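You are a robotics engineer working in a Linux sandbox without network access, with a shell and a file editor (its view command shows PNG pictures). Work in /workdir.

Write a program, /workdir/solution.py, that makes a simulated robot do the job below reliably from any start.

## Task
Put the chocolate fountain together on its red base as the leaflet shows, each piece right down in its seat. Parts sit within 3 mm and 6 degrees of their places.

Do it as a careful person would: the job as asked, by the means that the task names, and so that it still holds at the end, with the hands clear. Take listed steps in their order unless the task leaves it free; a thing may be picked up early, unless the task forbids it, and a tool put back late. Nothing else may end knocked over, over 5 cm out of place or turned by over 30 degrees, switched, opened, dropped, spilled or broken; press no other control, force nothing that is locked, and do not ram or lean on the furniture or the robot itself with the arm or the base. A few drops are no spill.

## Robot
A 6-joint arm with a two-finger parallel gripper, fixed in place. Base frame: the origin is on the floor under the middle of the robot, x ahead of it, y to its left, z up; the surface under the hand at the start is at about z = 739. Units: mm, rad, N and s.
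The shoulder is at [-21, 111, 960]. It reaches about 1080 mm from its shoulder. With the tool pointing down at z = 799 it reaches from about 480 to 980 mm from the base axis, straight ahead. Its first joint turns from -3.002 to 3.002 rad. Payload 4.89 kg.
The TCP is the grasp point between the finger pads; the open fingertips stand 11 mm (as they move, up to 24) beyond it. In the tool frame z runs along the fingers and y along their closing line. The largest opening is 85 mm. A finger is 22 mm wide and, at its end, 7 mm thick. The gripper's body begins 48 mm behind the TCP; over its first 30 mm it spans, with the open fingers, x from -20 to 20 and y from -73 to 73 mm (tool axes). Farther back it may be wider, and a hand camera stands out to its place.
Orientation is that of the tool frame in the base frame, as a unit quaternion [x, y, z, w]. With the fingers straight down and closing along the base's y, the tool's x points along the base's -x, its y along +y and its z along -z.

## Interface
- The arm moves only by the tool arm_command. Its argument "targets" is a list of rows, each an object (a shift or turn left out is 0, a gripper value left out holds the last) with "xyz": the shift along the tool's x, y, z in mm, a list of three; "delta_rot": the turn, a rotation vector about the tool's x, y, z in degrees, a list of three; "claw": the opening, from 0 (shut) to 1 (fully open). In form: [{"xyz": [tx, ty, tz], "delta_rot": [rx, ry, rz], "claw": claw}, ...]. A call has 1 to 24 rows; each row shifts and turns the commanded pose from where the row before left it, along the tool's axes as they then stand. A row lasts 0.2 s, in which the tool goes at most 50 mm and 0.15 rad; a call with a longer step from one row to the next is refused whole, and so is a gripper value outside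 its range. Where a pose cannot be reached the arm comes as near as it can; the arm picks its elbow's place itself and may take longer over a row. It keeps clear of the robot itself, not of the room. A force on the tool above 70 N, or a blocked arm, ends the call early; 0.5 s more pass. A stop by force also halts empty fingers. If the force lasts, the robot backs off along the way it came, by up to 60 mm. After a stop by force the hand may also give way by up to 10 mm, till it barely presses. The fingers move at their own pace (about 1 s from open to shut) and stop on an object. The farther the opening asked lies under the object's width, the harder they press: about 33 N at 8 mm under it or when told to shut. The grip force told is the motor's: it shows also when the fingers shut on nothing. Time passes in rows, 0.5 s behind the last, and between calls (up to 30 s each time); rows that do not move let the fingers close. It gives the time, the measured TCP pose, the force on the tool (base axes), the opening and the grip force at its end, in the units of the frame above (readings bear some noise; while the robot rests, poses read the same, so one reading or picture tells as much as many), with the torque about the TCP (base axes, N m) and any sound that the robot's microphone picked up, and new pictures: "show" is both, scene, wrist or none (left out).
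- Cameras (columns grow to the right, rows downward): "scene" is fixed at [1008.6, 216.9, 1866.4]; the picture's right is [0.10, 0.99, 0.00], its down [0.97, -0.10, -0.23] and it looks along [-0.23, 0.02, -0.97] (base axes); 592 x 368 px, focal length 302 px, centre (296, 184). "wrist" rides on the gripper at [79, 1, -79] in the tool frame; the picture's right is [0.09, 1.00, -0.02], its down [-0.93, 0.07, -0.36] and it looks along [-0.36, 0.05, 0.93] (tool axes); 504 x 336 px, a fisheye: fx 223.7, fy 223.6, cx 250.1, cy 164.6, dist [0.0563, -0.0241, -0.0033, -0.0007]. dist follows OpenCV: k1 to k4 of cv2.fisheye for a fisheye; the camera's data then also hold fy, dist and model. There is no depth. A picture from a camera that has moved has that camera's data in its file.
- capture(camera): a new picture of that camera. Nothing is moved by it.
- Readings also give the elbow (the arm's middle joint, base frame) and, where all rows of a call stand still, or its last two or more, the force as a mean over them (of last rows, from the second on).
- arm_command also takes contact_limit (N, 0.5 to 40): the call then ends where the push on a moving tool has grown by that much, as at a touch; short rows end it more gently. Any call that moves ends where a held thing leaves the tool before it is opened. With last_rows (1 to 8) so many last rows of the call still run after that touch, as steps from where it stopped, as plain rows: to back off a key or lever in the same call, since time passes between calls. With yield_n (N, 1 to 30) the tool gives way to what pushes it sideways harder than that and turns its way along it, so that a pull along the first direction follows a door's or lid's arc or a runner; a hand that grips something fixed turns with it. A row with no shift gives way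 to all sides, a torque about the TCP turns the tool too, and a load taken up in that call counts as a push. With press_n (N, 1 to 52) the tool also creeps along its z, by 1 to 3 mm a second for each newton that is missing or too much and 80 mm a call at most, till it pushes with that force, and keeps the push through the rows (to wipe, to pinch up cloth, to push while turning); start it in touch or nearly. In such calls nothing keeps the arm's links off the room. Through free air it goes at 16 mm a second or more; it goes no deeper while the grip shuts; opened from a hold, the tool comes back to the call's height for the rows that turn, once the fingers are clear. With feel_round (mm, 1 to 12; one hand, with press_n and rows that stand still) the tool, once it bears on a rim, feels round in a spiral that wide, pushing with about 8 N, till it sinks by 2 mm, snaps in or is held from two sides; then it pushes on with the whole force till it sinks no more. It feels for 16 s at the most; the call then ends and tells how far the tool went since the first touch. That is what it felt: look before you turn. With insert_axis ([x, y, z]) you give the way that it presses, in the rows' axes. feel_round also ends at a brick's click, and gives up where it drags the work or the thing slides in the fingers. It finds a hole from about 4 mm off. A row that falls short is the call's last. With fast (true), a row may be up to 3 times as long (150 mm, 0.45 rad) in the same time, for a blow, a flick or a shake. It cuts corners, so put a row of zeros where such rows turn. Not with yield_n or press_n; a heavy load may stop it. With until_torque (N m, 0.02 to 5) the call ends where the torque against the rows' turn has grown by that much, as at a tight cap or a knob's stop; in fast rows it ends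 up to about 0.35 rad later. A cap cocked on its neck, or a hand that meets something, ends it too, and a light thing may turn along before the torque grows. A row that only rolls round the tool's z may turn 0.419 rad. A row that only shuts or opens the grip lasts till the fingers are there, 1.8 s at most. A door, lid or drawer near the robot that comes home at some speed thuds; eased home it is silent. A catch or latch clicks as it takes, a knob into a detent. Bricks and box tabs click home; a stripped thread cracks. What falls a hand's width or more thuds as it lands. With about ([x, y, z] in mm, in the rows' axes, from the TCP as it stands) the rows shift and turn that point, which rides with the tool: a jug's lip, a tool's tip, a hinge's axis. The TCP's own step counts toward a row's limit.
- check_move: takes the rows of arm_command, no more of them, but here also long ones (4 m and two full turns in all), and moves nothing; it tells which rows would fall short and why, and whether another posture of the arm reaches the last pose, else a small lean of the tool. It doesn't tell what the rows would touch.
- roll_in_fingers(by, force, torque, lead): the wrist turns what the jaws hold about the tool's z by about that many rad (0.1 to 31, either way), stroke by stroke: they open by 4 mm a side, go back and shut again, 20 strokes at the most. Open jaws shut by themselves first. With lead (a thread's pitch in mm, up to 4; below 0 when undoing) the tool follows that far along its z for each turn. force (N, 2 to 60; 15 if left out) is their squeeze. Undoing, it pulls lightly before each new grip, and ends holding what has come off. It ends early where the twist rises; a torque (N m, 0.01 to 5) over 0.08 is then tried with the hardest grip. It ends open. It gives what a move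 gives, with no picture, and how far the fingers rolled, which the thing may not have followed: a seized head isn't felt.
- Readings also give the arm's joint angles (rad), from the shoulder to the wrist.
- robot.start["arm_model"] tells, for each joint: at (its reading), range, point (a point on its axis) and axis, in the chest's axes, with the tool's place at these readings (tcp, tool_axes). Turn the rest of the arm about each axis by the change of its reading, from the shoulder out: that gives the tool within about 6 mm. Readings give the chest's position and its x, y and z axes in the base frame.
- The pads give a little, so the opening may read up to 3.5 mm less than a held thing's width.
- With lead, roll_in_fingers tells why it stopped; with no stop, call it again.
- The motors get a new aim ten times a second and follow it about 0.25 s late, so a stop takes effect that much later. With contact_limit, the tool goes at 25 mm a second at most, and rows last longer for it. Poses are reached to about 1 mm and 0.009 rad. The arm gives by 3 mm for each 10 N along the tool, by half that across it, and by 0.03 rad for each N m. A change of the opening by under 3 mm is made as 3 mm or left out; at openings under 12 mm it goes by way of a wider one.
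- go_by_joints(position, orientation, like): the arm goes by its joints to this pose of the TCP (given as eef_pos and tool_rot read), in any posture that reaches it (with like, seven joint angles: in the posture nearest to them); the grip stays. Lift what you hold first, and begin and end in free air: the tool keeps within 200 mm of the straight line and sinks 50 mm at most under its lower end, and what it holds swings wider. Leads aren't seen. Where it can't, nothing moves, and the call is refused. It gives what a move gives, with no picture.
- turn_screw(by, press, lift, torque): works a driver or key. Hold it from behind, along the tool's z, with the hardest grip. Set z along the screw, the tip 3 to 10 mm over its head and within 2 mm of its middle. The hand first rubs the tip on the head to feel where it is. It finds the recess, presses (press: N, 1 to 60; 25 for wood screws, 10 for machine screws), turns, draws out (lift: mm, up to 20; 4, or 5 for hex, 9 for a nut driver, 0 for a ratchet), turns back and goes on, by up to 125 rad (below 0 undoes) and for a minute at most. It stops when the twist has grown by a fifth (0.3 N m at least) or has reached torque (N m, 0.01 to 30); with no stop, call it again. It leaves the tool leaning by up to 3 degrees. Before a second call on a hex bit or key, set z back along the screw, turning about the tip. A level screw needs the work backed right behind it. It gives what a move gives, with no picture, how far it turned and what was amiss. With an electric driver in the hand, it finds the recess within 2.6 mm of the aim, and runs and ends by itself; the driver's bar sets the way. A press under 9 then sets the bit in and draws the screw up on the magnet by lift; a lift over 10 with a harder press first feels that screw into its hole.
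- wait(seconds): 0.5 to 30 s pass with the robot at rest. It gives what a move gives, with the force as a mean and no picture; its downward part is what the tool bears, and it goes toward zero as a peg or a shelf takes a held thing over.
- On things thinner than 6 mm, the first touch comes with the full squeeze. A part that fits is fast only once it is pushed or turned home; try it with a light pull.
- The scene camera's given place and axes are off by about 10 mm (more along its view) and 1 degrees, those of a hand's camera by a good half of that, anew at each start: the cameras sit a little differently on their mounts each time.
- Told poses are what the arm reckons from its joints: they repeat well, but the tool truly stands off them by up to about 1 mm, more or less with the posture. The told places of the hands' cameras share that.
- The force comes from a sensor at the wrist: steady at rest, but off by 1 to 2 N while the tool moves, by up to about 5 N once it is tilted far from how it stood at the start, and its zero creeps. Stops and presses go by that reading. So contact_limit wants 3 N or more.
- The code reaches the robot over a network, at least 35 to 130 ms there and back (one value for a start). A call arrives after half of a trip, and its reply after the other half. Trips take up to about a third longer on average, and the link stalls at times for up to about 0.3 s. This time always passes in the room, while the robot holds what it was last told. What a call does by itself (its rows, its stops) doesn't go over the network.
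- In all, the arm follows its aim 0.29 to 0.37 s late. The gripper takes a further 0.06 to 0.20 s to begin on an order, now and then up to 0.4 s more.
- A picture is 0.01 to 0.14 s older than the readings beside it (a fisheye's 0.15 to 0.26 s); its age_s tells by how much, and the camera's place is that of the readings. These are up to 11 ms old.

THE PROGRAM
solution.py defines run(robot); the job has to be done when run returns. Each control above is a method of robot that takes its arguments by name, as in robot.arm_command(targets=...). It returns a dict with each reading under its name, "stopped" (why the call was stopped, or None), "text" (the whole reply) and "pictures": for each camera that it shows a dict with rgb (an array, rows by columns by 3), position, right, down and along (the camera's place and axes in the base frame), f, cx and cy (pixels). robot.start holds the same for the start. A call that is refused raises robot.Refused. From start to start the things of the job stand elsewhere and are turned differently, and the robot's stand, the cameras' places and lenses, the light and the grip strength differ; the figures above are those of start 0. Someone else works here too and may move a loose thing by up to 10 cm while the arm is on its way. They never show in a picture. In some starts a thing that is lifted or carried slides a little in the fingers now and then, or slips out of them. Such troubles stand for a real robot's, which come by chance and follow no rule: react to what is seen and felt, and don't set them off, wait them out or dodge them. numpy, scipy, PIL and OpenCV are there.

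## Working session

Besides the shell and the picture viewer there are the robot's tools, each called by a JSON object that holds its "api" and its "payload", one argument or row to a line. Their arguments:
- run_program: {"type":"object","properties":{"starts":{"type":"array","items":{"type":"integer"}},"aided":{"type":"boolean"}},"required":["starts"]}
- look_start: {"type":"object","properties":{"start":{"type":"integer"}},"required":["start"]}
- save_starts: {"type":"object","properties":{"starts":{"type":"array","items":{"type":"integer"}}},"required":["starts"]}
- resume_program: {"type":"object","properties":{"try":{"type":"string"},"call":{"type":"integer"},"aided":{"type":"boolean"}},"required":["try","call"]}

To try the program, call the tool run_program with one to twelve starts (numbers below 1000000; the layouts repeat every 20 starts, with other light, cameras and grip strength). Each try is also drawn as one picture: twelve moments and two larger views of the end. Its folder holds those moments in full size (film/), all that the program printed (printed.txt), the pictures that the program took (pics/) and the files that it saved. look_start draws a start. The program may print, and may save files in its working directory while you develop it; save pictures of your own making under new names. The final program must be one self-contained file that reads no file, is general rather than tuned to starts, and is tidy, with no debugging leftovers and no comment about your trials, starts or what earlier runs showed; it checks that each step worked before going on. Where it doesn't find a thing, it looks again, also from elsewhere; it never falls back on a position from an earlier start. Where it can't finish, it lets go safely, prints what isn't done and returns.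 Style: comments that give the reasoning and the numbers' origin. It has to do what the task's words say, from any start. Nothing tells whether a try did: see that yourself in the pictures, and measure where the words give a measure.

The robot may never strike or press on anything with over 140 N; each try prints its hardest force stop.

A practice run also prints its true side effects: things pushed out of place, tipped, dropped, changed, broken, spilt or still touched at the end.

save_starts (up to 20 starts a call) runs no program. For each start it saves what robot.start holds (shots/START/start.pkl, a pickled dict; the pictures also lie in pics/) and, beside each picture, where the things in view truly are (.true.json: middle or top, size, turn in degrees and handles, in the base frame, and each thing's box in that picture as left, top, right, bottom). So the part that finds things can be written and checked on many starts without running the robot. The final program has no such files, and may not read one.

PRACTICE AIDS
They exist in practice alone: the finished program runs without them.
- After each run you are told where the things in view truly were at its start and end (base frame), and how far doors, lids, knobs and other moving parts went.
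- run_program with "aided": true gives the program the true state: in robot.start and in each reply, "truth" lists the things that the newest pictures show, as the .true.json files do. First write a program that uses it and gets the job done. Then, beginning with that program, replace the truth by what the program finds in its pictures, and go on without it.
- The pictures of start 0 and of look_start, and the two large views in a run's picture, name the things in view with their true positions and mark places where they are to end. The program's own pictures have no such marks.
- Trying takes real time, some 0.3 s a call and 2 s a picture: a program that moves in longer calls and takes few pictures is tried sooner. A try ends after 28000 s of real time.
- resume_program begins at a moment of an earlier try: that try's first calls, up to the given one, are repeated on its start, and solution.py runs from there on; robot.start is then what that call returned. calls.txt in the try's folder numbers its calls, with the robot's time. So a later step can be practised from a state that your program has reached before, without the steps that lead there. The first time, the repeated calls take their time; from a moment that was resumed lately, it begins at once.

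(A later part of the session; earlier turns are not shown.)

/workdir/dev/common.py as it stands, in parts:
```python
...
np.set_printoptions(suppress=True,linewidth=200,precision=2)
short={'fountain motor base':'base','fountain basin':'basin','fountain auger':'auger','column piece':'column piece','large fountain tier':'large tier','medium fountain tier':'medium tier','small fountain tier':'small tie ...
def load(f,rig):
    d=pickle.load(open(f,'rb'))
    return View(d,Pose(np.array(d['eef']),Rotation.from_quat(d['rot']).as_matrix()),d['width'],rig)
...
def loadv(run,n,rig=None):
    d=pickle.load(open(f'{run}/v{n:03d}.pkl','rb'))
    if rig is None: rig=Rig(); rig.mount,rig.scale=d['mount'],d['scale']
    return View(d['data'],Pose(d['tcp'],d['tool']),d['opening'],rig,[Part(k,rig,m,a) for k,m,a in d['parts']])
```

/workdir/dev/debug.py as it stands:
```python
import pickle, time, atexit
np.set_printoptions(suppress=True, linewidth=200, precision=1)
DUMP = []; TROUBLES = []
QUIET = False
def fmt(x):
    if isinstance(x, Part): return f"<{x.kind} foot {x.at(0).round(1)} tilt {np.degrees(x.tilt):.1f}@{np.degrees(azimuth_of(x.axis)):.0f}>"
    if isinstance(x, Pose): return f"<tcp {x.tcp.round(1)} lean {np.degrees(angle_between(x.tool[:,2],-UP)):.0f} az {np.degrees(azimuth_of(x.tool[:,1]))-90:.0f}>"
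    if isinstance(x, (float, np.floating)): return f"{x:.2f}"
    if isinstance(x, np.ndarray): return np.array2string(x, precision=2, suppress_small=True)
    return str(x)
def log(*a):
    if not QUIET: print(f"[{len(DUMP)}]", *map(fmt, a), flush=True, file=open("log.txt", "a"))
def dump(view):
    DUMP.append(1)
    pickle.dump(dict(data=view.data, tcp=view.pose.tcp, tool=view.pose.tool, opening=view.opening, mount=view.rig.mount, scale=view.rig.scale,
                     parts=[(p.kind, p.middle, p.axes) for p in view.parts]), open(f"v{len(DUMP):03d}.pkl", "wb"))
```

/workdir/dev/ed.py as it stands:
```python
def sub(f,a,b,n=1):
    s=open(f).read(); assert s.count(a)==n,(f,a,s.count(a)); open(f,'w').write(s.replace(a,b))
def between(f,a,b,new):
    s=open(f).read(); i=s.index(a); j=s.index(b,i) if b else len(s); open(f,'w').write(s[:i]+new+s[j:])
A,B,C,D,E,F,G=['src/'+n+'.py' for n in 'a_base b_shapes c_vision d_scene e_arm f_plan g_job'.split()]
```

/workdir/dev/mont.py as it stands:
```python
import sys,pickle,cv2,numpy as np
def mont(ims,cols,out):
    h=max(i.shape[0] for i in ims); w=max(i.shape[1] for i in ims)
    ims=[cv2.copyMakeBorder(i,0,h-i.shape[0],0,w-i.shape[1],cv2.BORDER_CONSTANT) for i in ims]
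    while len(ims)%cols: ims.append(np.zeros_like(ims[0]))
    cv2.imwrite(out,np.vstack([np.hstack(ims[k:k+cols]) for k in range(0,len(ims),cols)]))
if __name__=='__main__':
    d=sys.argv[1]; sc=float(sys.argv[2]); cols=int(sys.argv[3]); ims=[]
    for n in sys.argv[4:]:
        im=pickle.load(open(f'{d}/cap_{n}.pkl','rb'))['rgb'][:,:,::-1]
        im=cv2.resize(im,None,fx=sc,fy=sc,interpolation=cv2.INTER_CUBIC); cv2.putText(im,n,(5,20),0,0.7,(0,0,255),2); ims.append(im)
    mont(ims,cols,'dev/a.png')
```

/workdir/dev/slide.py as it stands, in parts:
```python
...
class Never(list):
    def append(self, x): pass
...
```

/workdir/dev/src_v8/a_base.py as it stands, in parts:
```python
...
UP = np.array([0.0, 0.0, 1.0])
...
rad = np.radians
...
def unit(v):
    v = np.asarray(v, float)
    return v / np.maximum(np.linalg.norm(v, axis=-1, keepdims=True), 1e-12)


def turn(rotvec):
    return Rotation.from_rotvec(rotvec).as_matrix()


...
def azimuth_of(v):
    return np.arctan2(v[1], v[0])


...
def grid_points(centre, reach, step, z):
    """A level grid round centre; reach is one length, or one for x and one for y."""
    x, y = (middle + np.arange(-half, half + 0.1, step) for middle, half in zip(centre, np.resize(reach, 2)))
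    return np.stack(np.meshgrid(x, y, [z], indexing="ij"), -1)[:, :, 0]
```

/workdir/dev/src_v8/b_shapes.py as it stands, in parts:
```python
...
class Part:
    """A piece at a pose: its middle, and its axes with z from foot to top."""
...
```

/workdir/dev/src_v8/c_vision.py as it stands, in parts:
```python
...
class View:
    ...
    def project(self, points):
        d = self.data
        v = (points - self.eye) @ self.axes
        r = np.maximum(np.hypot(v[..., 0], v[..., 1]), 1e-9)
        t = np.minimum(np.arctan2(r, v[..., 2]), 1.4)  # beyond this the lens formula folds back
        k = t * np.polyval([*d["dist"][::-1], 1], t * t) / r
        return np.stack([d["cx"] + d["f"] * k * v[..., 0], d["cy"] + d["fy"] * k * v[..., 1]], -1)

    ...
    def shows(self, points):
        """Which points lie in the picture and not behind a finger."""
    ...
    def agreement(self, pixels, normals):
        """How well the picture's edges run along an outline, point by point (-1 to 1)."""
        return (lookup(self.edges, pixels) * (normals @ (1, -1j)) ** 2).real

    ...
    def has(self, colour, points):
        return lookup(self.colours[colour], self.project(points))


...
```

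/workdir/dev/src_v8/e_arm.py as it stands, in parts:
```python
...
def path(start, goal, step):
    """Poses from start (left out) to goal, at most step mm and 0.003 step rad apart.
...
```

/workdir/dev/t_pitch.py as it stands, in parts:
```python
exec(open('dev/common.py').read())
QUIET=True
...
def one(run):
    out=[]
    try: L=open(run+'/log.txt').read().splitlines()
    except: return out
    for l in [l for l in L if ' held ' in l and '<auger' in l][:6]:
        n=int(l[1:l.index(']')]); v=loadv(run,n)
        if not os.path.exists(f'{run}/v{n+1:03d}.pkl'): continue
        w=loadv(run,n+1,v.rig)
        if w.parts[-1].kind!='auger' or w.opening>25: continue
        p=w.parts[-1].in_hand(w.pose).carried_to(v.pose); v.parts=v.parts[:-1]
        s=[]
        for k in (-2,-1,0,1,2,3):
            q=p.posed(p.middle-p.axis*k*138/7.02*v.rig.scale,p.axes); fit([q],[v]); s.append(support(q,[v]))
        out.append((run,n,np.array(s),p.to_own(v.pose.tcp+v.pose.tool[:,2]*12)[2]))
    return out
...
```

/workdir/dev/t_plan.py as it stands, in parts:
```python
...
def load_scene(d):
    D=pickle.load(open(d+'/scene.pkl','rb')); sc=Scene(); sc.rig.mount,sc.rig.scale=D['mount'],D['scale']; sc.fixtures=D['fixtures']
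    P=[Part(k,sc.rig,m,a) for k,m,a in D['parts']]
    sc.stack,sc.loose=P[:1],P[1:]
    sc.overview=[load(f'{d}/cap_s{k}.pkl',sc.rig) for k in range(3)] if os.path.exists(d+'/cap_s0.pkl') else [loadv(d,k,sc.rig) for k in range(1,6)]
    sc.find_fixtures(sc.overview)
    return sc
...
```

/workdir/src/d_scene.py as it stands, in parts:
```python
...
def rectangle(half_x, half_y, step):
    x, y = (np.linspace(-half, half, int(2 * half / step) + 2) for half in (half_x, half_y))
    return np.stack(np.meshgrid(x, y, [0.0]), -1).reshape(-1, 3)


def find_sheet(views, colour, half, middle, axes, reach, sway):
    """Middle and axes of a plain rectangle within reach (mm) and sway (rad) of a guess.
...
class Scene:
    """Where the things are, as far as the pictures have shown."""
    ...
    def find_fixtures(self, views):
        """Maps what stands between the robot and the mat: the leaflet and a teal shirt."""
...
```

View /workdir/dev/a.png

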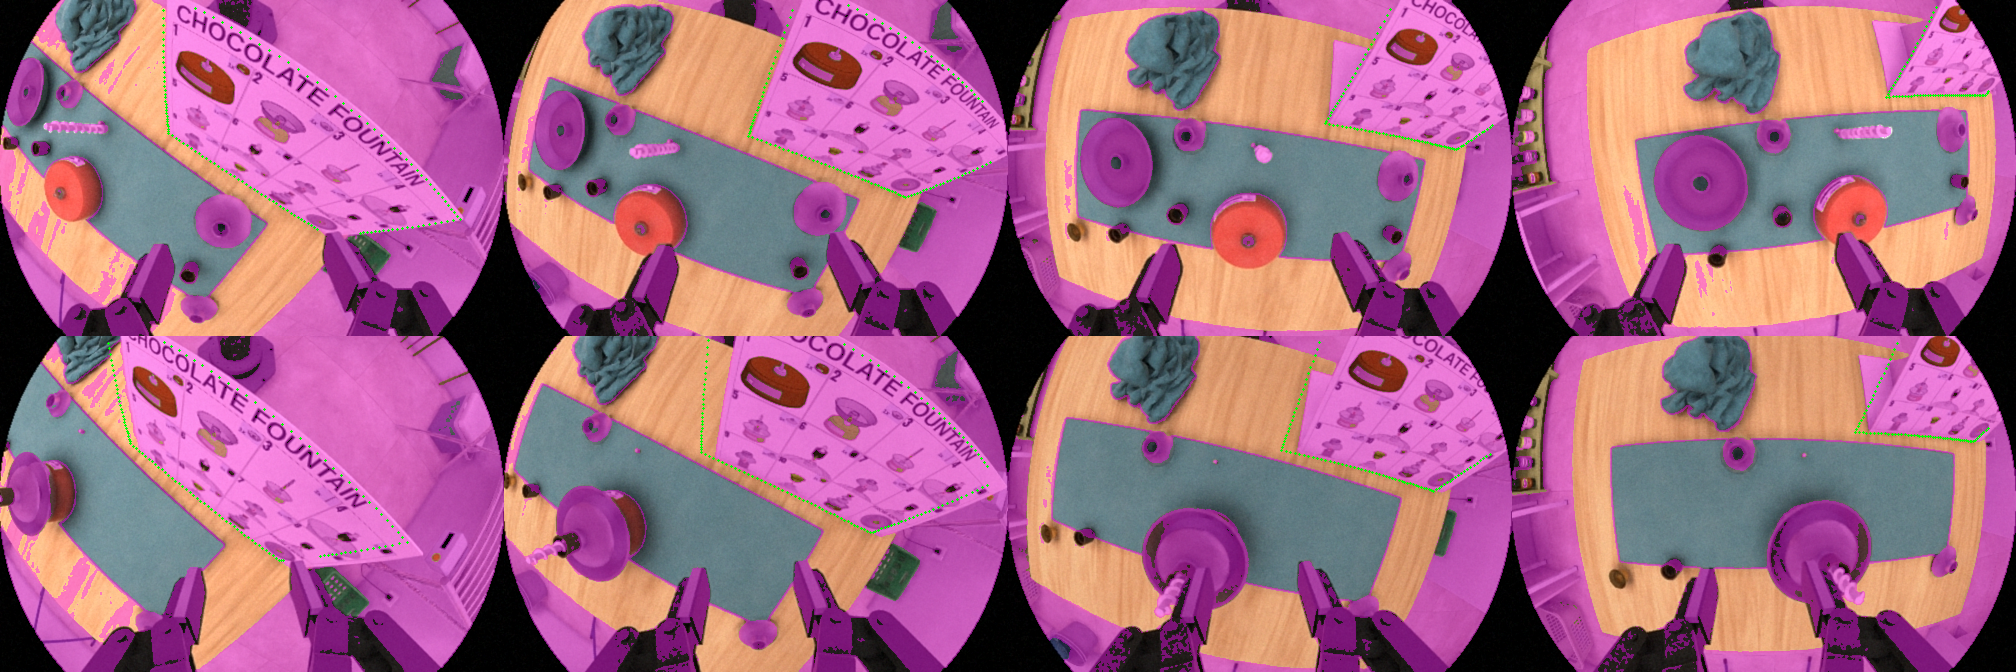

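```bash
cd /workdir && cp -r src dev/src_v8 && cat > dev/e3.py <<'E'
exec(open('dev/ed.py').read())
between(D,"def find_sheet(","class Scene:",'''def find_sheet(views, colour, half, middle, axes, reach, sway):
    """Middle and axes of a plain rectangle within reach (mm) and sway (rad) of a guess.

    It is sought from coarse to fine: first by the length of border that has the colour just
    inside and not just outside, and last by the edges, as like-coloured things may adjoin it.
    """
    border = rectangle(*half, 40)
    outward = np.trunc(border / (*half, 1) * 1.001)
    border, outward = border[outward.any(1)], outward[outward.any(1)]

    def by_colour(view, points, axes, step):
        inner, outer = (points + k * step * outward @ axes.T for k in (-1, 1))
        return view.shows(inner) & view.has(colour, inner) & view.shows(outer) & ~view.has(colour, outer)

    def by_edges(view, points, axes, step):
        pixels = view.project(points)
        along = unit(view.project(points + step * np.cross(outward, UP) @ axes.T) - pixels)
        return view.shows(points) * view.agreement(pixels, along[..., ::-1] * (1, -1))

    for votes, step, reach, sway in ((by_colour, 25, reach, sway), (by_colour, 12, 24, sway / 4),
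                                     (by_colour, 5, 10, sway / 12), (by_edges, 3, (21, 48), rad(2)),
                                     (by_edges, 1, 3, rad(0.6))):
        places = grid_points(middle, reach, step, middle[2]).reshape(-1, 1, 3)
        best = []
        for turned in (turn(UP * a) @ axes for a in np.linspace(-sway, sway, 7)):
            length = sum(votes(view, places + border @ turned.T, turned, step) for view in views).sum(1)
            best.append((length.max(), places[length.argmax(), 0], turned))
        _, middle, axes = max(best, key=first)
    return middle, axes


''')
E
python3 dev/e3.py; cat > dev/t_leaf.py <<'E'
exec(open('dev/common.py').read())
QUIET=True
from multiprocessing import Pool
T={0:(446,471,89),1:(427,467,86),2:(545,403,75),3:(537,174,76),4:(453,242,76),5:(535,227,79),6:(476,385,90),7:(386,409,89),8:(402,396,84),9:(268,559,101),10:(359,473,98),11:(579,232,77),12:(252,635,102),13:(457,319,81),14:(408,249,81),15:(437,324,96),16:(392,370,90),17:(435,542,98),18:(267,558,102),19:(380,472,92)}
def one(d):
    if not os.path.exists(d+'/scene.pkl'): return ''
    D=pickle.load(open(d+'/scene.pkl','rb')); sc=Scene(); sc.rig.mount,sc.rig.scale=D['mount'],D['scale']; sc.stack=[Part(k,sc.rig,m,a) for k,m,a in D['parts'][:1]]
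    L=open(d+'/log.txt').read().splitlines()
    firsts=[1]+[int(l[1:l.index(']')])-4 for i,l in enumerate(L) if 'fountain ba' in l and 'held' not in L[i-1]][:3]
    x,y,a=T[int(d.split('start')[1])%20]; out=d
    for f in firsts:
        t=time.time(); sc.find_fixtures([loadv(d,k,sc.rig) for k in range(f,f+5)]); G=sc.leaflet.reshape(44,-1,3)
        off=(sc.leaflet.mean(0)-(x,y,0))@turn(UP*rad(a-90))
        out+=f" | {off[0]:.0f} {off[1]:.0f} {np.degrees(azimuth_of(G[-1,0]-G[0,0]))-a:.1f}"
    return out+f" t{time.time()-t:.1f}"
with Pool(2) as p:
    for o in p.imap(one,sorted(glob.glob('runs/03[0-2]*'))): print(o)
E
timeout 550 python3 dev/t_leaf.py
```

```text
runs/030_start17355 | 22 0 -0.3 | 22 -0 -0.6 | 22 2 -0.5 | 22 -1 -0.3 t6.1
runs/030_start18376 | 22 1 0.0 | 22 2 -0.1 | 22 2 0.1 t6.0
runs/030_start19397 | 21 1 -0.5 | 26 4 0.5 | 26 5 0.7 | 27 4 0.7 t6.0
runs/030_start20418 | 21 1 0.1 | 21 2 -0.1 | 22 0 0.1 | 21 2 0.2 t5.9
runs/030_start21439 | 22 1 -0.3 | 20 3 -0.7 t6.0
runs/030_start22440 | 21 1 0.1 | 22 2 -0.3 t6.0
runs/030_start23461 | 21 0 0.4 | 21 23 0.7 | 21 0 0.3 | 23 -1 -0.5 t5.9
runs/030_start24482 | 23 0 0.0 | 23 0 0.2 t5.8
runs/031_start25503 | 21 1 0.4 | 21 1 0.3 t5.8
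runs/031_start26524 | 20 1 -0.3 | 19 3 -0.4 t5.9
runs/031_start27545 | 21 2 -0.4 | 21 1 -0.5 | 22 0 -0.3 t5.8
runs/031_start28566 | 23 1 0.3 | 22 2 0.2 t5.7
runs/031_start29587 | 22 2 0.3 | 21 3 -0.1 t6.0
runs/031_start30608 | 20 3 -0.2 | 21 3 0.0 | 22 1 0.0 t5.8
runs/031_start31629 | 21 1 0.2 | 21 2 -0.0 | 77 -317 2.3 t6.1
runs/031_start32650 | 21 1 -0.2 | 20 3 -0.3 | 22 2 0.1 | 21 1 -0.1 t6.0
runs/032_start33671 | 23 1 0.5 | 22 2 0.1 | 23 1 0.3 t6.1
runs/032_start35713 | 21 2 0.2 | 20 3 -0.4 | 21 1 0.5 t5.9
runs/032_start36734 | 21 2 -0.5 | 22 3 0.1 | 21 1 -0.5 t6.0
runs/032_start37757 | 22 2 -0.2 | 22 2 -0.4 | 28 4 0.7 | 27 4 0.7 t6.0
runs/032_start38782 | 22 1 0.1 | 21 1 0.1 | 21 0 0.3 t5.9
runs/032_start39811 | 23 0 0.3 | 23 -0 0.4 | 23 1 0.2 t5.8
runs/032_start40832 | 21 1 -0.6 | 21 0 -0.7 | 20 1 -0.3 t5.8
```

```bash
cd /workdir && cat dev/build.sh && wc -l src/*.py && diff -r src dev/src_v8; cat src/d_scene.py
```

```text
#!/bin/bash
# build.sh dev | final | FILE (dev plus that test harness)
cd /workdir
if [ "$1" = final ]; then cat src/*.py | grep -v '#DBG$' > solution.py; elif [ "$1" = dev ]; then cat src/*.py dev/debug.py > solution.py; else cat src/*.py dev/debug.py $1 > solution.py; fi
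python3 -m py_compile solution.py && wc -l solution.py
   86 src/a_base.py
  208 src/b_shapes.py
  274 src/c_vision.py
  244 src/d_scene.py
  213 src/e_arm.py
  215 src/f_plan.py
  380 src/g_job.py
 1620 total
diff -r src/d_scene.py dev/src_v8/d_scene.py
50,51c50,51
<     It is sought from coarse to fine: first by the length of border that has the colour just
<     inside and not just outside, and last by the edges, as like-coloured things may adjoin it.
---
>     It is sought from coarse to fine, by the length of border that has the colour just inside
>     and not just outside.
56,68c56
< 
<     def by_colour(view, points, axes, step):
<         inner, outer = (points + k * step * outward @ axes.T for k in (-1, 1))
<         return view.shows(inner) & view.has(colour, inner) & view.shows(outer) & ~view.has(colour, outer)
< 
<     def by_edges(view, points, axes, step):
<         pixels = view.project(points)
<         along = unit(view.project(points + step * np.cross(outward, UP) @ axes.T) - pixels)
<         return view.shows(points) * view.agreement(pixels, along[..., ::-1] * (1, -1))
< 
<     for votes, step, reach, sway in ((by_colour, 25, reach, sway), (by_colour, 12, 24, sway / 4),
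<                                      (by_colour, 5, 10, sway / 12), (by_edges, 3, (21, 48), rad(2)),
<                                      (by_edges, 1, 3, rad(0.6))):
---
>     for step, reach, sway in ((25, reach, sway), (12, 24, sway / 4), (5, 10, sway / 12), (2.5, 7.5, sway / 24)):
72c60,62
<             length = sum(votes(view, places + border @ turned.T, turned, step) for view in views).sum(1)
---
>             inner, outer = (places + (border + k * step * outward) @ turned.T for k in (-1, 1))
>             length = sum(view.shows(inner) & view.has(colour, inner) & view.shows(outer) & ~view.has(colour, outer)
>                          for view in views).sum(1)
# ------------------------------------------------------------------------------- the table

MAT_THICKNESS, MAT_HALF = 11.0, (131, 412)  # measured like the pieces, and scaled with them
LEAFLET_HALF, LEAFLET_LEAN = (148.5, 210), rad(60)  # an A3 sheet on an easel


def blobs(share, grid, radius):
    """The spots where a disc stands out from its surround, the clearest first."""
    step = grid[1, 0, 0] - grid[0, 0, 0]
    distance = level_length(grid_points((0, 0), (radius + 25) // step * step, step, 0))
    disc, ring = distance <= radius, np.abs(distance - radius - 17) < 8
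    score = cv2.filter2D(share.astype(float), -1, disc / disc.sum() - ring / ring.sum())
    peaks = (score == ndimage.maximum_filter(score, int(2 * max(radius, 18) / step))) & (score > 0.15)
    return list(grid[peaks][np.argsort(-score[peaks])])


def streaks(views, grid, free, length):
    """Yields middle and direction of the white rods over the grid's free cells, the clearest first."""
    step = np.array([1, 1, 2]) * (grid[1, 0, 0] - grid[0, 0, 0])
    share = np.dstack([colour_share(views, "white", grid + UP * z) for z in np.arange(0, length, step[2])])
    ridge = (share - ndimage.uniform_filter(share, (9, 9, 1))) * free[..., None]
    cells = np.column_stack(np.unravel_index(np.argsort(-ridge, axis=None)[:1500], ridge.shape))
    ways = np.array([turn(heading(a) * tilt) @ UP for tilt in rad(range(0, 91, 6))
                     for a in np.arange(0, 2 * np.pi, rad(6) / max(np.sin(tilt), 0.01))])
    score = sum(ndimage.map_coordinates(ridge, (cells[:, None] + t * ways / step).T, order=1, cval=-1).T
                for t in np.linspace(-0.47, 0.47, 14) * length) / 14
    while score.max() > 0.2:
        cell, way = np.unravel_index(score.argmax(), score.shape)
        yield grid[0, 0] + cells[cell] * step, ways[way]
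        score[np.linalg.norm((cells - cells[cell]) * step, axis=1) < 18] = 0


def base_hints(picture):
    """Where the fixed camera sees a red disc of the base's size; good to some 30 mm."""
    grid = grid_points((750, 0), 700, 10, TABLE_Z + 60)
    v = (grid - picture["position"]) @ np.column_stack([picture[k] for k in ("right", "down", "along")])
    pixels = (picture["cx"], picture["cy"]) + picture["f"] * v[..., :2] / v[..., 2:]
    red = lookup(chroma(picture["rgb"])[..., 0], pixels)
    return blobs(np.clip((red - np.median(red) - 0.25) / 0.3, 0, 1), grid, 70)[:3]


def rectangle(half_x, half_y, step):
    x, y = (np.linspace(-half, half, int(2 * half / step) + 2) for half in (half_x, half_y))
    return np.stack(np.meshgrid(x, y, [0.0]), -1).reshape(-1, 3)


def find_sheet(views, colour, half, middle, axes, reach, sway):
    """Middle and axes of a plain rectangle within reach (mm) and sway (rad) of a guess.

    It is sought from coarse to fine: first by the length of border that has the colour just
    inside and not just outside, and last by the edges, as like-coloured things may adjoin it.
    """
    border = rectangle(*half, 40)
    outward = np.trunc(border / (*half, 1) * 1.001)
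    border, outward = border[outward.any(1)], outward[outward.any(1)]

    def by_colour(view, points, axes, step):
        inner, outer = (points + k * step * outward @ axes.T for k in (-1, 1))
        return view.shows(inner) & view.has(colour, inner) & view.shows(outer) & ~view.has(colour, outer)

    def by_edges(view, points, axes, step):
        pixels = view.project(points)
        along = unit(view.project(points + step * np.cross(outward, UP) @ axes.T) - pixels)
        return view.shows(points) * view.agreement(pixels, along[..., ::-1] * (1, -1))

    for votes, step, reach, sway in ((by_colour, 25, reach, sway), (by_colour, 12, 24, sway / 4),
                                     (by_colour, 5, 10, sway / 12), (by_edges, 3, (21, 48), rad(2)),
                                     (by_edges, 1, 3, rad(0.6))):
        places = grid_points(middle, reach, step, middle[2]).reshape(-1, 1, 3)
        best = []
        for turned in (turn(UP * a) @ axes for a in np.linspace(-sway, sway, 7)):
            length = sum(votes(view, places + border @ turned.T, turned, step) for view in views).sum(1)
            best.append((length.max(), places[length.argmax(), 0], turned))
        _, middle, axes = max(best, key=first)
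    return middle, axes


class Scene:
    """Where the things are, as far as the pictures have shown."""

    def __init__(self):
        self.rig = Rig()
        self.stack = []  # the base and what is seated on it
        self.loose = []
        self.overview = []  # the latest pictures of the whole table
        self.leaflet = self.shirt = np.zeros((0, 3))  # as clouds of points

    @property
    def parts(self):
        return self.stack + self.loose

    @property
    def foot(self):
        """The middle of the base's underside, which stands on the mat."""
        return self.stack[0].at(0)

    def missing(self):
        return collections.Counter(map(first, STEPS)) - collections.Counter(part.kind for part in self.parts)

    def obstacles(self, parts):
        return cKDTree(np.vstack([self.leaflet, self.shirt] + [part.skin() for part in parts]))

    def find_base(self, views, hint):
        """Finds the base near hint and fits the rig to it; False if more than one picture disagrees."""
        self.rig.reset()
        self.stack, self.loose = [], []
        grid = grid_points(hint, 300, 5, TABLE_Z + 55)
        for spot in blobs(colour_share(views, "red", grid), grid, 70)[:1]:
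            base, views = Part("base", self.rig, spot), nearest(views, spot, len(views))
            if len(views) > 2:
                # With the mount's error still in, an outline is off by up to some 25 px.
                fit([base], views, (8, 6, 4, 4), slack=20, sway=0.01, roam=35, calibrate=True)
                fit([base], views, slack=20, sway=0.01, calibrate=True)
                if sum(support(base, [view]) < FOUND for view in views) < 2:
                    self.stack = [base]
        return bool(self.stack)

    def find_fixtures(self, views):
        """Maps what stands between the robot and the mat: the leaflet and a teal shirt."""
        table_z = self.foot[2] - MAT_THICKNESS
        half = np.multiply(MAT_HALF, self.rig.scale)
        mat, axes = find_sheet(views, "teal", half, self.foot, np.eye(3), (200, 400), rad(24))
        grid = grid_points(mat, 600, 15, table_z + 20)
        behind = (grid - mat) @ axes[:, 0] < -half[0] - 25
        shirt = grid[ndimage.binary_opening((colour_share(views, "teal", grid) > 0.7) & behind)]
        self.shirt = np.vstack([shirt + UP * z for z in (0, 25, 50, 75, 100)])
        # The leaflet faces the mat from somewhere along its near side.
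        guess = mat + axes @ (-half[0] - 120, 0, LEAFLET_HALF[0] * np.sin(LEAFLET_LEAN) - MAT_THICKNESS)
        leant = axes @ turn((0, LEAFLET_LEAN, 0))
        middle, axes = find_sheet(views, "grey", LEAFLET_HALF, guess, leant, (200, 500), rad(12))
        self.leaflet = middle + rectangle(*np.add(LEAFLET_HALF, 3), 10) @ axes.T  # its place is good to 3 mm

    def is_threaded(self, part):
        """Whether the part is on the fountain's axis, between the next seat and the auger's top."""
        off = part.at(0) - seat_on(self.stack).at(0)  # on the auger's thin tip a piece may hang askew
        return level_length(off) < 14 and -6 < off[2] < headroom(self.stack) and part.tilt < rad(35)

    def is_on_auger(self, part, depth=0):
        """Whether the part's foot is more than depth under the top of the standing auger."""
        return (len(self.stack) > 2 and self.is_threaded(part)
                and part.at(0)[2] < self.stack[2].at(SHAPES["auger"].height)[2] - depth)

    def guesses(self, kind, count, views, effort):
        """For each of the likeliest free spots, the rough poses that a piece may have there.

        Effort 0 and 1 look for pieces that rest on the table; 2 for ones that have fallen on
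        another piece or into the basin, and lie anyhow.
        """
        shape = SHAPES[kind]
        views = [view for view in views if view.eye[2] > self.foot[2] + 200]
        grid = grid_points(self.foot, 650, 5, self.foot[2] - MAT_THICKNESS / 2)  # on the mat or beside it
        spins = [turn(UP * a) for a in rad(range(0, 360, 60))]  # these matter for the auger's flight
        if shape.flight and effort:
            # The leaflet, and the floor beyond the mat's ends, are white as well.
            free = (cKDTree(self.leaflet[:, :2]).query(grid[..., :2])[0] > 30) & (level_length(grid - self.foot) < 480)
            rods = streaks(views, grid, free, shape.height)
            postures = [end @ spin for end in tipped((0, 180)) for spin in spins]
            return [[Part(kind, self.rig, middle, swing(UP, way) @ axes) for axes in postures]
                    for middle, way in itertools.islice(rods, count)]
        postures = spins if shape.flight else tipped(shape.tilts if effort < 2 else range(0, 181, 20))
        known = [part for part in self.loose if effort < 2 or part.shape.colour == shape.colour]
        taken = cKDTree(self.obstacles(self.stack[:1] + known).data[:, :2])
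        share = np.mean([colour_share(views, shape.colour, grid + UP * z, self.stack[1:2])
                         for z in np.arange(20, shape.height, 40)], 0)
        spots = [spot + UP * 15 * (effort == 2) for spot in blobs(share, grid, shape.radius)
                 if taken.query(spot[:2])[0] > 5 and 400 < level_length(spot) < 1200][:count]
        if effort == 2:
            spots += [basin.at(18) + 55 * heading(a) for basin in self.stack[1:2] for a in rad(range(0, 360, 45))]
        return [[Part(kind, self.rig, spot + UP * shape.depth(axes[2, 2]), axes) for axes in postures]
                for spot in spots]

    def search(self, views, efforts=2):
        """Adds the missing pieces that these pictures show; at each spot the best match wins."""
        found = [(support(part, nearest(views, part.middle, 5) or views), part) for part in self.loose]
        for effort, (spare, across, up) in enumerate(((2, 14, 7), (6, 14, 7), (3, 25, 22))[:efforts]):
            wanted = self.missing()
            # A poor match may be another piece, so its spot stays open to the search.
            self.loose = [part for score, part in found if part in self.loose and score > 0.6]
            for kind, count in wanted.items():
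                spots = self.guesses(kind, count + spare, views, effort)
                if kind == STEPS[len(self.stack)][0]:
                    seat = seat_on(self.stack)
                    spots.append([seat.posed(seat.middle + UP * z, seat.axes)
                                  for z in np.arange(0, headroom(self.stack), 10)])
                near = [(guesses, nearest(views, guesses[0].middle, 5)) for guesses in spots]
                fits = [best_pose(guesses, views, across, up, keep=3 + effort) for guesses, views in near if views]
                for score, part in fits: log("cand", part, score, effort)  #DBG
                found += [(score, part) for score, part in fits if score > FOUND]
            self.loose = []
            for _, part in sorted(found, key=first, reverse=True):
                if self.missing()[part.kind] and not any(
                        overlap(part, other) for other in (self.loose if self.is_threaded(part) else self.parts)):
                    part.views = part.views or nearest(views, part.middle, 5)
                    self.loose.append(part)
            for view in views:
                view.parts = self.parts

    def landmark(self, views):
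        """The base or the basin on it, whichever the pictures show more of."""
        return max(self.stack[:2], key=lambda part: sum(len(view.outline(part)[0]) for view in views))

    def follow_fountain(self, views, reach=0):
        """Shifts the stack to where the pictures show it, within reach and 15 mm more; False if they don't."""
        before = self.landmark(views)
        spots = grid_points(before.middle, reach, 30, before.middle[2]).reshape(-1, 3)
        _, now = max((slide(before.posed(spot, before.axes), views, 15, 0) for spot in spots), key=first)
        fit([now], views, slack=(5, 5, 0.01), sway=1e-4)  # it can only have slid along the mat
        score, shift = support(now, views), now.middle - before.middle
        log("  fountain", before.kind, score, shift, support(before, views))  #DBG
        # Pictures differ among themselves by up to 1.5 mm, and a sliver of outline fits in many places.
        if level_length(shift) > 1.5 and score > max(support(before, views) + 0.15, STILL_THERE):
            for part in self.stack:
                part.middle = part.middle + shift
        return score > STILL_THERE

    def add_to_stack(self, seen, felt):
        """Of where a piece was seen, where the hand felt it home and where its seat is, any one
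        may be off by some 2 mm; so it gets the median."""
        seen.middle = np.median([part.middle for part in (seen, felt, seat_on(self.stack))], axis=0)
        self.stack.append(seen)

    def update(self, views):
        """Brings all poses up to date with new pictures of the whole table."""
        self.loose = [part for part in self.loose if is_there(part, nearest(views, part.middle, 3))]
        # The top piece holds those under it.  It can hardly leave, so it only counts as gone if it
        # turns up elsewhere.
        top = self.stack[-1]
        doubtful = len(self.stack) > 2 and not is_there(top, nearest(views, top.middle, 3)) and self.stack.pop()
        self.search(views)
        if doubtful:
            self.loose = [part for part in self.loose if part.kind != doubtful.kind or not self.is_threaded(part)]
            self.stack += [doubtful][:self.missing()[doubtful.kind]]

    def free_spots(self, radius, obstacles, near):
        """Places on the bare mat with room for a piece of that radius, the roomy and near ones first."""
        grid = grid_points(self.foot, 500, 10, self.foot[2])
        mat = 10 * ndimage.distance_transform_edt(colour_share(self.overview, "teal", grid) > 0.5)
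        clear = cKDTree(obstacles.data[:, :2]).query(grid[..., :2])[0]
        # The mat only has to carry the piece; other things should also leave 40 mm for the fingers.
        grid, room = grid[::4, ::4], np.minimum(mat, clear - 40)[::4, ::4] - radius
        cost = 0.1 * level_length(grid - near) - np.minimum(room, 50)
        return grid[room > 10][np.argsort(cost[room > 10])]
```

```bash
cd /workdir && cat src/f_plan.py; cat dev/t_17b.py; cat dev/t_plan.py; cat dev/t_leaf.py
```

```text
# -------------------------------------------------------------------------------- planning

# For each piece: the width that the pads close on, how far down its profile the fingertips
# may reach and how far they must, and the leans to try, best first.  The auger stands up to
# 126 mm above the grip, and passes the hand's connector once the hand leans by 42 degrees; the
# camera then also sees piece and seat from the side.  Over 25 degrees it would come down on
# the basin's rim.
LEANS = (42, 34, 26, 13, 0, 50, 56, 62)
Grip = collections.namedtuple("Grip", "width lowest shallowest leans")
GRIPS = {
    "basin": Grip(38.2, 8.0, 17.0, (25, 13, 0)),
    "auger": Grip(18.0, 100.0, 115.0, LEANS + (68,)),
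    "column piece": Grip(36.2, 13.5, 31.0, LEANS),
    "large tier": Grip(36.4, 22.0, 31.0, LEANS),
    "medium tier": Grip(36.4, 22.0, 31.0, LEANS),
    "small tier": Grip(36.4, 22.0, 31.0, LEANS),
    "crown": Grip(50.4, 12.0, 21.0, LEANS),
}
GRIP_DEPTH, PAD = 12.0, 11.0  # a piece is held this far beyond the TCP, and this far from the pads' edges
TIGHT, TIGHTEST = 5.0, 0.5  # the least gap that a planned pose may leave, and that of a last resort
LIFT = 70.0  # clears the other loose pieces, and lets the camera see a whole one


def open_width(part, pose):
    """The opening with which the fingers come to a piece, and leave it."""
    if part.tilt > rad(45):  # a fallen piece may lie in a tight place, so it gets just 6 mm a side
        return min(2 * np.abs((part.skin() - pose.tcp) @ pose.tool[:, 1]).max() + 12, 85)
    if part.shape.flight:
        return 56  # the standing auger falls over at a touch
    return GRIPS[part.kind].width * part.rig.scale + 20


def gripping(part, point, tool):
    """The pose with the pads at that point, or as much higher as keeps their corners off the ground."""
    ground = part.middle[2] - part.shape.depth(part.axis[2]) * part.rig.scale
    if part.tilt > rad(45):
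        ground = max(ground, point[2] - part.shape.radius)  # the auger may lean on something
    corner = point[2] - PAD * (abs(tool[2, 0]) + abs(tool[2, 2]))
    least = 11 if part.tilt > rad(150) else 2  # an overturned crown is held over its flare
    return Pose(point + UP * max(ground + least - corner, 0) - GRIP_DEPTH * tool[:, 2], tool)


def grips_across(part, lean, higher=0):
    """Poses that hold a piece across its hub, with the fingers leaning by lean from its axis."""
    ahead = azimuth_of(part.axis if level_length(part.axis) > 0.19 else part.middle - SHOULDER)
    point = part.at(GRIPS[part.kind].lowest + higher) + part.axis * PAD * (abs(np.cos(lean)) + np.sin(lean))
    for turned in rad(range(0, 360, 15)):
        tool = swing(UP, part.axis) @ leaning(ahead + turned, lean)
        if abs(tool[2, 1]) < 0.2 and tool[2, 2] < -0.3:  # the fingers close about level, and point down
            yield gripping(part, point, tool)


def firm_grips(part):
    """Poses that hold a piece so that it can be seated, as (demerit, pose)."""
    return [(demerit, pose) for demerit, lean in enumerate(rad(GRIPS[part.kind].leans))
            for pose in grips_across(part, lean)]


def makeshift_grips(part):
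    """Poses that hold a piece well enough to move it or turn it over, as (demerit, pose)."""
    grip = GRIPS[part.kind]
    yield from firm_grips(part)
    if part.tilt < rad(20):
        # With just the pads' ends on it the arm is less stretched, and its elbow higher.
        for demerit, (_, tool) in firm_grips(part):
            along_end = min((grip.shallowest - grip.lowest + 1) / max(abs(tool[:, 0] @ part.axis), 0.1), 16)
            yield demerit + 8, Pose(part.at(grip.shallowest) - tool @ (PAD - along_end, 0, GRIP_DEPTH + PAD), tool)
        return
    # The less the fingers lean from the piece's axis, the nearer to upright can they set it down.
    for lean, higher in itertools.product(rad(range(30, 151, 15)), range(-96, 40, 12) if part.shape.flight else (0,)):
        yield from ((2 + 3 * lean + abs(higher) / 40, pose) for pose in grips_across(part, lean, higher))
    # Taken anyhow round its middle, a small piece squares itself between the pads.
    for turned, lean in itertools.product(rad(range(0, 360, 15)), rad((0, 20, -25, 35, -48))):
        tool = leaning(azimuth_of(part.axis) + turned, lean)
        across = (part.skin() - part.middle) @ tool[:, 1]
        if np.ptp(across) < 79 and not part.shape.flight:
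            point = part.middle + tool[:, 1] * (across.max() + across.min()) / 2 + UP * PAD / 2
            yield 10 + abs(lean) + 2 * abs(np.sin(2 * turned)), gripping(part, point, tool)


def squared(held):
    """The piece as the closing pads leave it: its axis along their closing line, or square to it."""
    axis = held.axis * ((0, 1, 0) if abs(held.axis[1]) > np.sqrt(0.5) else (1, 0, 1))
    if angle_between(held.axis, axis) < rad(5):
        return held
    return held.posed(held.middle * (1, 0, 1), swing(held.axis, axis) @ held.axes)


def distinct(part, grips):
    """Of the grips that leave the piece lying alike in the hand, the first."""
    kept = {}
    for grip in grips:
        kept.setdefault(tuple(part.in_hand(grip).at(0).round()), grip)
    return kept.values()


def carrying(held, foot, tool):
    """The pose nearest to these tool axes that holds the piece upright with its foot there."""
    tool = swing(tool @ held.axis, UP) @ tool
    return Pose(foot - tool @ held.at(0), tool)


def hover_height(stack):
    """Well over the auger, and high enough for the camera to see the seat under a tier's rim."""
    return max(headroom(stack) + 40, 100)


class Planner:
    """Chooses hand poses by the room they leave."""

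    def __init__(self, arm, scene):
        self.arm, self.scene = arm, scene
        self.used = []  # earlier grips; one that comes up again has not worked

    def way_up(self, part):
        """The corners of the way on which a piece is lifted: it has to clear the basin's overhang."""
        near = level_length(part.skin() - self.scene.foot).min() < SHAPES["basin"].radius + 30
        aside = near and len(self.scene.stack) > 1 and level_length(part.middle - self.scene.foot) > 80
        return [0 * UP, 25 * UP, LIFT * UP + aside * 35 * heading(azimuth_of(part.middle - self.scene.foot))]

    def rank(self, options, part, obstacles, way, least=TIGHT):
        """The poses that keep clear of the obstacles all along a way, roomy and untwisted first."""
        rated = []
        for demerit, pose in options:
            gap = ROOMY
            for shift in way:
                if gap >= least:
                    gap = min(gap, self.arm.clearance(pose.shifted(shift), open_width(part, pose), obstacles))
            if gap >= least:
                failures = sum(np.linalg.norm(pose.tcp - used.tcp) < 20 and np.trace(pose.tool.T @ used.tool) > 2.8
                               for used in self.used)
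                demerit += 3 * failures + 10 * max(TIGHT - gap, 0)
                rated.append((min(gap, 30) - 3 * abs(roll_of(pose)) - 4 * demerit, pose))
        return [pose for _, pose in sorted(rated, key=first, reverse=True)]

    def seating(self, held, stack, loose):
        """The best pose in which the held piece sits on the stack, or None."""
        foot = seat_on(stack).at(0)
        options = [(abs(a), carrying(held, foot, leaning(azimuth_of(foot) + a, 0)))
                   for a in rad([0, -20, 20, -45, 45, -70, 70, -100, 100])]
        way = np.linspace(0, UP * hover_height(stack), 6)
        ranked = self.rank(options, seat_on(stack), self.scene.obstacles(stack + loose), way)
        return ranked[0] if ranked and held.axis[2] < -0.2 else None

    def fetching(self, part, stack, loose, least=TIGHT):
        """The best grip on a loose piece with which it can also be seated, or None."""
        others = [p for p in loose if p is not part]
        grips = self.rank(firm_grips(part), part, self.scene.obstacles(stack + others), self.way_up(part), least)
        return next((grip for grip in distinct(part, grips) if self.seating(part.in_hand(grip), stack, others)), None)

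    def choices(self, stack, loose):
        """The loose pieces that would do for the next step; first the one that most crowds
        the piece for the step after."""
        kinds = [kind for kind, _, _ in STEPS[len(stack):]]
        choices, after = [p for p in loose if p.kind == kinds[0]], [p for p in loose if p.kind in kinds[1:2]]
        return ([p for p in choices if self.scene.is_threaded(p)]
                or sorted(choices, key=lambda p: sum(level_length(p.middle - other.middle) for other in after)))

    def next_piece(self, stack, loose):
        """A piece for the next step and its grip, or None if none can be fetched."""
        grips = ((part, self.fetching(part, stack, loose)) for part in self.choices(stack, loose))
        return next((pair for pair in grips if pair[1]), None)

    def stranded(self):
        """Plays the remaining steps through, and yields the pieces that cannot be fetched at
        their turn, each with the stack as it will then stand."""
        stack, loose = self.scene.stack, self.scene.loose
        while len(stack) < len(STEPS):
            fetch = self.next_piece(stack, loose)
            parts = fetch[:1] if fetch else self.choices(stack, loose)
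            if not fetch:
                yield from ((part, stack) for part in parts)
            stack, loose = stack + [seat_on(stack)], [p for p in loose if p not in parts[:1]]

    def resting(self, held, loose, later_stack, near):
        """A pose that sets the held piece on the mat, upright or else on its side, where it can
        be fetched for later_stack; or None."""
        shape, plumb, obstacles = held.shape, leaning(0, 0), self.scene.obstacles(self.scene.stack + loose)
        hanging = plumb @ held.axis
        hinge, hang = unit(np.cross(UP, hanging)), angle_between(hanging, UP)
        tilts = [0] + [side * tilt for tilt in shape.tilts if 45 < tilt < 135 for side in (1, -1)]
        spots = self.scene.free_spots(shape.radius, obstacles, near)[:15]

        def on_mat(spot, tilt, turned):
            tool = turn(UP * turned) @ turn(hinge * (tilt - hang)) @ plumb
            return Pose(spot + UP * shape.depth(np.cos(tilt)) * held.rig.scale - tool @ held.middle, tool)

        # A piece also settles into a posture from well within the angle at which it would tip over.
        tipping = np.arctan2(shape.corners[shape.corners[:, 1] < 1, 0].max(), shape.height / 2)
        for tilt, short in itertools.product(rad(tilts), np.arange(0, 0.75 * tipping, rad(12))):
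            for spot in spots if abs(tilt + short - hang) < rad(80) else ():
                turns = sorted(rad(range(0, 360, 30)), key=lambda a: abs(roll_of(on_mat(spot, tilt + short, a))))
                for pose, settled in ((on_mat(spot, tilt + short, a), on_mat(spot, tilt, a)) for a in turns):
                    part = held.carried_to(pose)
                    if (obstacles.query(part.skin())[0].min() > 30
                            and self.rank([(0, pose)], part, obstacles, np.linspace(0, UP * LIFT, 3), least=15)
                            and self.fetching(held.carried_to(settled), later_stack, loose, least=20)):
                        return pose
        return None

    def shifting(self, candidates):
        """The first of the (piece, stack that it is meant for) that can be moved to a better
        place, with the grip for that; or None."""
        scene = self.scene
        for part, later_stack in candidates:
            others = [p for p in scene.loose if p is not part]
            obstacles = scene.obstacles(scene.stack + others)
            grips = self.rank(makeshift_grips(part), part, obstacles, self.way_up(part), TIGHTEST)
            for grip in distinct(part, grips):
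                held = squared(part.in_hand(grip))
                if not scene.is_threaded(part) and self.resting(held, others, later_stack, grip.tcp):
                    return part, later_stack, grip
        return None


import sys; sys.argv=['']
exec(open('dev/t_plan.py').read())
QUIET=True
d='runs/032_start37757'
sc=load_scene(d); arm=Arm(Fake(pickle.load(open(d+'/start.pkl','rb'))),sc); pl=Planner(arm,sc)
P=loadv(d,119,sc.rig).parts; sc.stack,sc.loose=P[:6],P[6:]
part=[p for p in sc.loose if p.kind=='medium tier'][0]; grip=GRIPS[part.kind]
print(fmt(part))
def span(pose):
    c,h,b=wrist_frame(pose.tcp,pose.tool[:,2]); return np.linalg.norm(c+WRIST_LINK*b-WRIST_ASIDE*h-SHOULDER)
for first_view in (1,96,111,126):
    sc.find_fixtures([loadv(d,k,sc.rig) for k in range(first_view,first_view+5)])
    L=sc.leaflet; top=L[L[:,2]>L[:,2].max()-1]; print('leaflet',L.mean(0),top[top[:,1].argmin()],top[top[:,1].argmax()])
    ob=sc.obstacles(sc.stack)
    G=[(min(arm.clearance(g.shifted(s),56,ob) for s in pl.way_up(part)),dm,g) for dm,g in makeshift_grips(part) if arm_points(g) is not None]
    for c,dm,g in sorted(G,key=first)[::-1][:3]:
        l=arm_points(g); gaps=ob.query(l)[0]-LINK_RADII; i=gaps.argmin()
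        print('  ',round(c,1),dm,fmt(g),round(span(g)),'link',i//20,i%20,l[i],ob.data[ob.query(l[i])[1]],gaps.reshape(6,20).min(1))
for lean in range(30,66,3):
    row=[]
    for a in range(-40,41,5):
        tool=swing(UP,part.axis)@leaning(azimuth_of(part.middle-SHOULDER)+rad(a),rad(lean))
        ae=min((grip.shallowest-grip.lowest+1)/max(abs(tool[:,0]@part.axis),0.1),16)
        p=Pose(part.at(grip.shallowest)-tool@(PAD-ae,0,GRIP_DEPTH+PAD),tool)
        row.append(min(arm.clearance(p.shifted(s),56,ob) for s in pl.way_up(part)))
    print(lean,' '.join('%3.0f'%g for g in row))
exec(open('dev/common.py').read())
class Fake:
    def __init__(s,st): s.start=st
def setpose(arm,p,op): arm.reading=dict(eef_pos=p.tcp,tool_rot=Rotation.from_matrix(p.tool).as_quat(),grip_width=op)
def load_scene(d):
    D=pickle.load(open(d+'/scene.pkl','rb')); sc=Scene(); sc.rig.mount,sc.rig.scale=D['mount'],D['scale']; sc.fixtures=D['fixtures']
    P=[Part(k,sc.rig,m,a) for k,m,a in D['parts']]
    sc.stack,sc.loose=P[:1],P[1:]
    sc.overview=[load(f'{d}/cap_s{k}.pkl',sc.rig) for k in range(3)] if os.path.exists(d+'/cap_s0.pkl') else [loadv(d,k,sc.rig) for k in range(1,6)]
    sc.find_fixtures(sc.overview)
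    return sc
for d in sys.argv[1:]:
    sc=load_scene(d); arm=Arm(Fake(pickle.load(open(d+'/start.pkl','rb'))),sc); pl=Planner(arm,sc); out=[]; t0=time.time()
    while len(sc.stack)<10:
        kind=STEPS[len(sc.stack)][0]
        f=pl.next_piece(sc.stack,sc.loose); sh=pl.shifting((p,sc.stack) for p in pl.choices(sc.stack,sc.loose)) if not f else pl.shifting(pl.stranded()) if kind=='auger' else None
        if sh:
            p,ls,g=sh; sc.loose.remove(p); q=pl.resting(squared(p.in_hand(g)),sc.loose,ls,g.tcp); c=arm.clearance(g,open_width(p,g),sc.obstacles(sc.parts)); sc.loose.append(squared(p.in_hand(g)).carried_to(q)); out.append(f"SHIFT {fmt(p)} {fmt(g)} c{c:.0f} {fmt(sc.loose[-1])}"); continue
        if not f: out.append(kind+' NONE'); break
        part,g=f; sc.loose.remove(part)
        ob=sc.obstacles(sc.parts); held=part.in_hand(g); s=pl.seating(held,sc.stack,sc.loose)
        rel=lambda g:(np.degrees(azimuth_of(g.tool[:,1])-azimuth_of(g.tcp))-90+180)%360-180
        txt=f"{kind[:3]} r{level_length(part.middle):.0f} {np.degrees(np.arccos(-held.axis[2])):.0f} c{arm.clearance(g,open_width(part,g),ob):.0f}>{arm.clearance(s,open_width(part,g),ob):.0f}"
        try:
            az=azimuth_of(part.middle); top=raised(Pose(heading(az)*np.clip(level_length(part.middle),600,770),leaning(az,rad(-14))),HIGH)
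            arm.held=None; sc.loose.append(part); arm.route(top,40); setpose(arm,top,56); r=arm.route(g.shifted(pl.way_up(part)[2]),40); sc.loose.remove(part)
            setpose(arm,g.shifted(pl.way_up(part)[2]),36); arm.held=held; h=s.shifted(UP*hover_height(sc.stack)); away=(arm.pose.tcp-s.tcp)*(1,1,0); b=s.shifted(sc.foot-seat_on(sc.stack).at(0)+UP*LIFT+unit(away)*min(level_length(away),220))
            if arm.clearance(b,36,sc.obstacles(sc.parts),held)>20: r=arm.route(b,25); txt+=f" low{max(p.tcp[2] for p in r)-b.tcp[2]:.0f}"; setpose(arm,b,36)
            r=arm.route(h,25); txt+=f" n{len(r)}"
        except Trouble as e:
            txt+=' NOROUTE'
            if part in sc.loose: sc.loose.remove(part)
        setpose(arm,s.shifted(-45*s.tool[:,2]),56)
        out.append(txt)
        sc.stack.append(seat_on(sc.stack))
    print(d[-2:],round(time.time()-t0),' | '.join(out))
exec(open('dev/common.py').read())
QUIET=True
from multiprocessing import Pool
T={0:(446,471,89),1:(427,467,86),2:(545,403,75),3:(537,174,76),4:(453,242,76),5:(535,227,79),6:(476,385,90),7:(386,409,89),8:(402,396,84),9:(268,559,101),10:(359,473,98),11:(579,232,77),12:(252,635,102),13:(457,319,81),14:(408,249,81),15:(437,324,96),16:(392,370,90),17:(435,542,98),18:(267,558,102),19:(380,472,92)}
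def one(d):
    if not os.path.exists(d+'/scene.pkl'): return ''
    D=pickle.load(open(d+'/scene.pkl','rb')); sc=Scene(); sc.rig.mount,sc.rig.scale=D['mount'],D['scale']; sc.stack=[Part(k,sc.rig,m,a) for k,m,a in D['parts'][:1]]
    L=open(d+'/log.txt').read().splitlines()
    firsts=[1]+[int(l[1:l.index(']')])-4 for i,l in enumerate(L) if 'fountain ba' in l and 'held' not in L[i-1]][:3]
    x,y,a=T[int(d.split('start')[1])%20]; out=d
    for f in firsts:
        t=time.time(); sc.find_fixtures([loadv(d,k,sc.rig) for k in range(f,f+5)]); G=sc.leaflet.reshape(44,-1,3)
        off=(sc.leaflet.mean(0)-(x,y,0))@turn(UP*rad(a-90))
        out+=f" | {off[0]:.0f} {off[1]:.0f} {np.degrees(azimuth_of(G[-1,0]-G[0,0]))-a:.1f}"
    return out+f" t{time.time()-t:.1f}"
with Pool(2) as p:
    for o in p.imap(one,sorted(glob.glob('runs/03[0-2]*'))): print(o)
```

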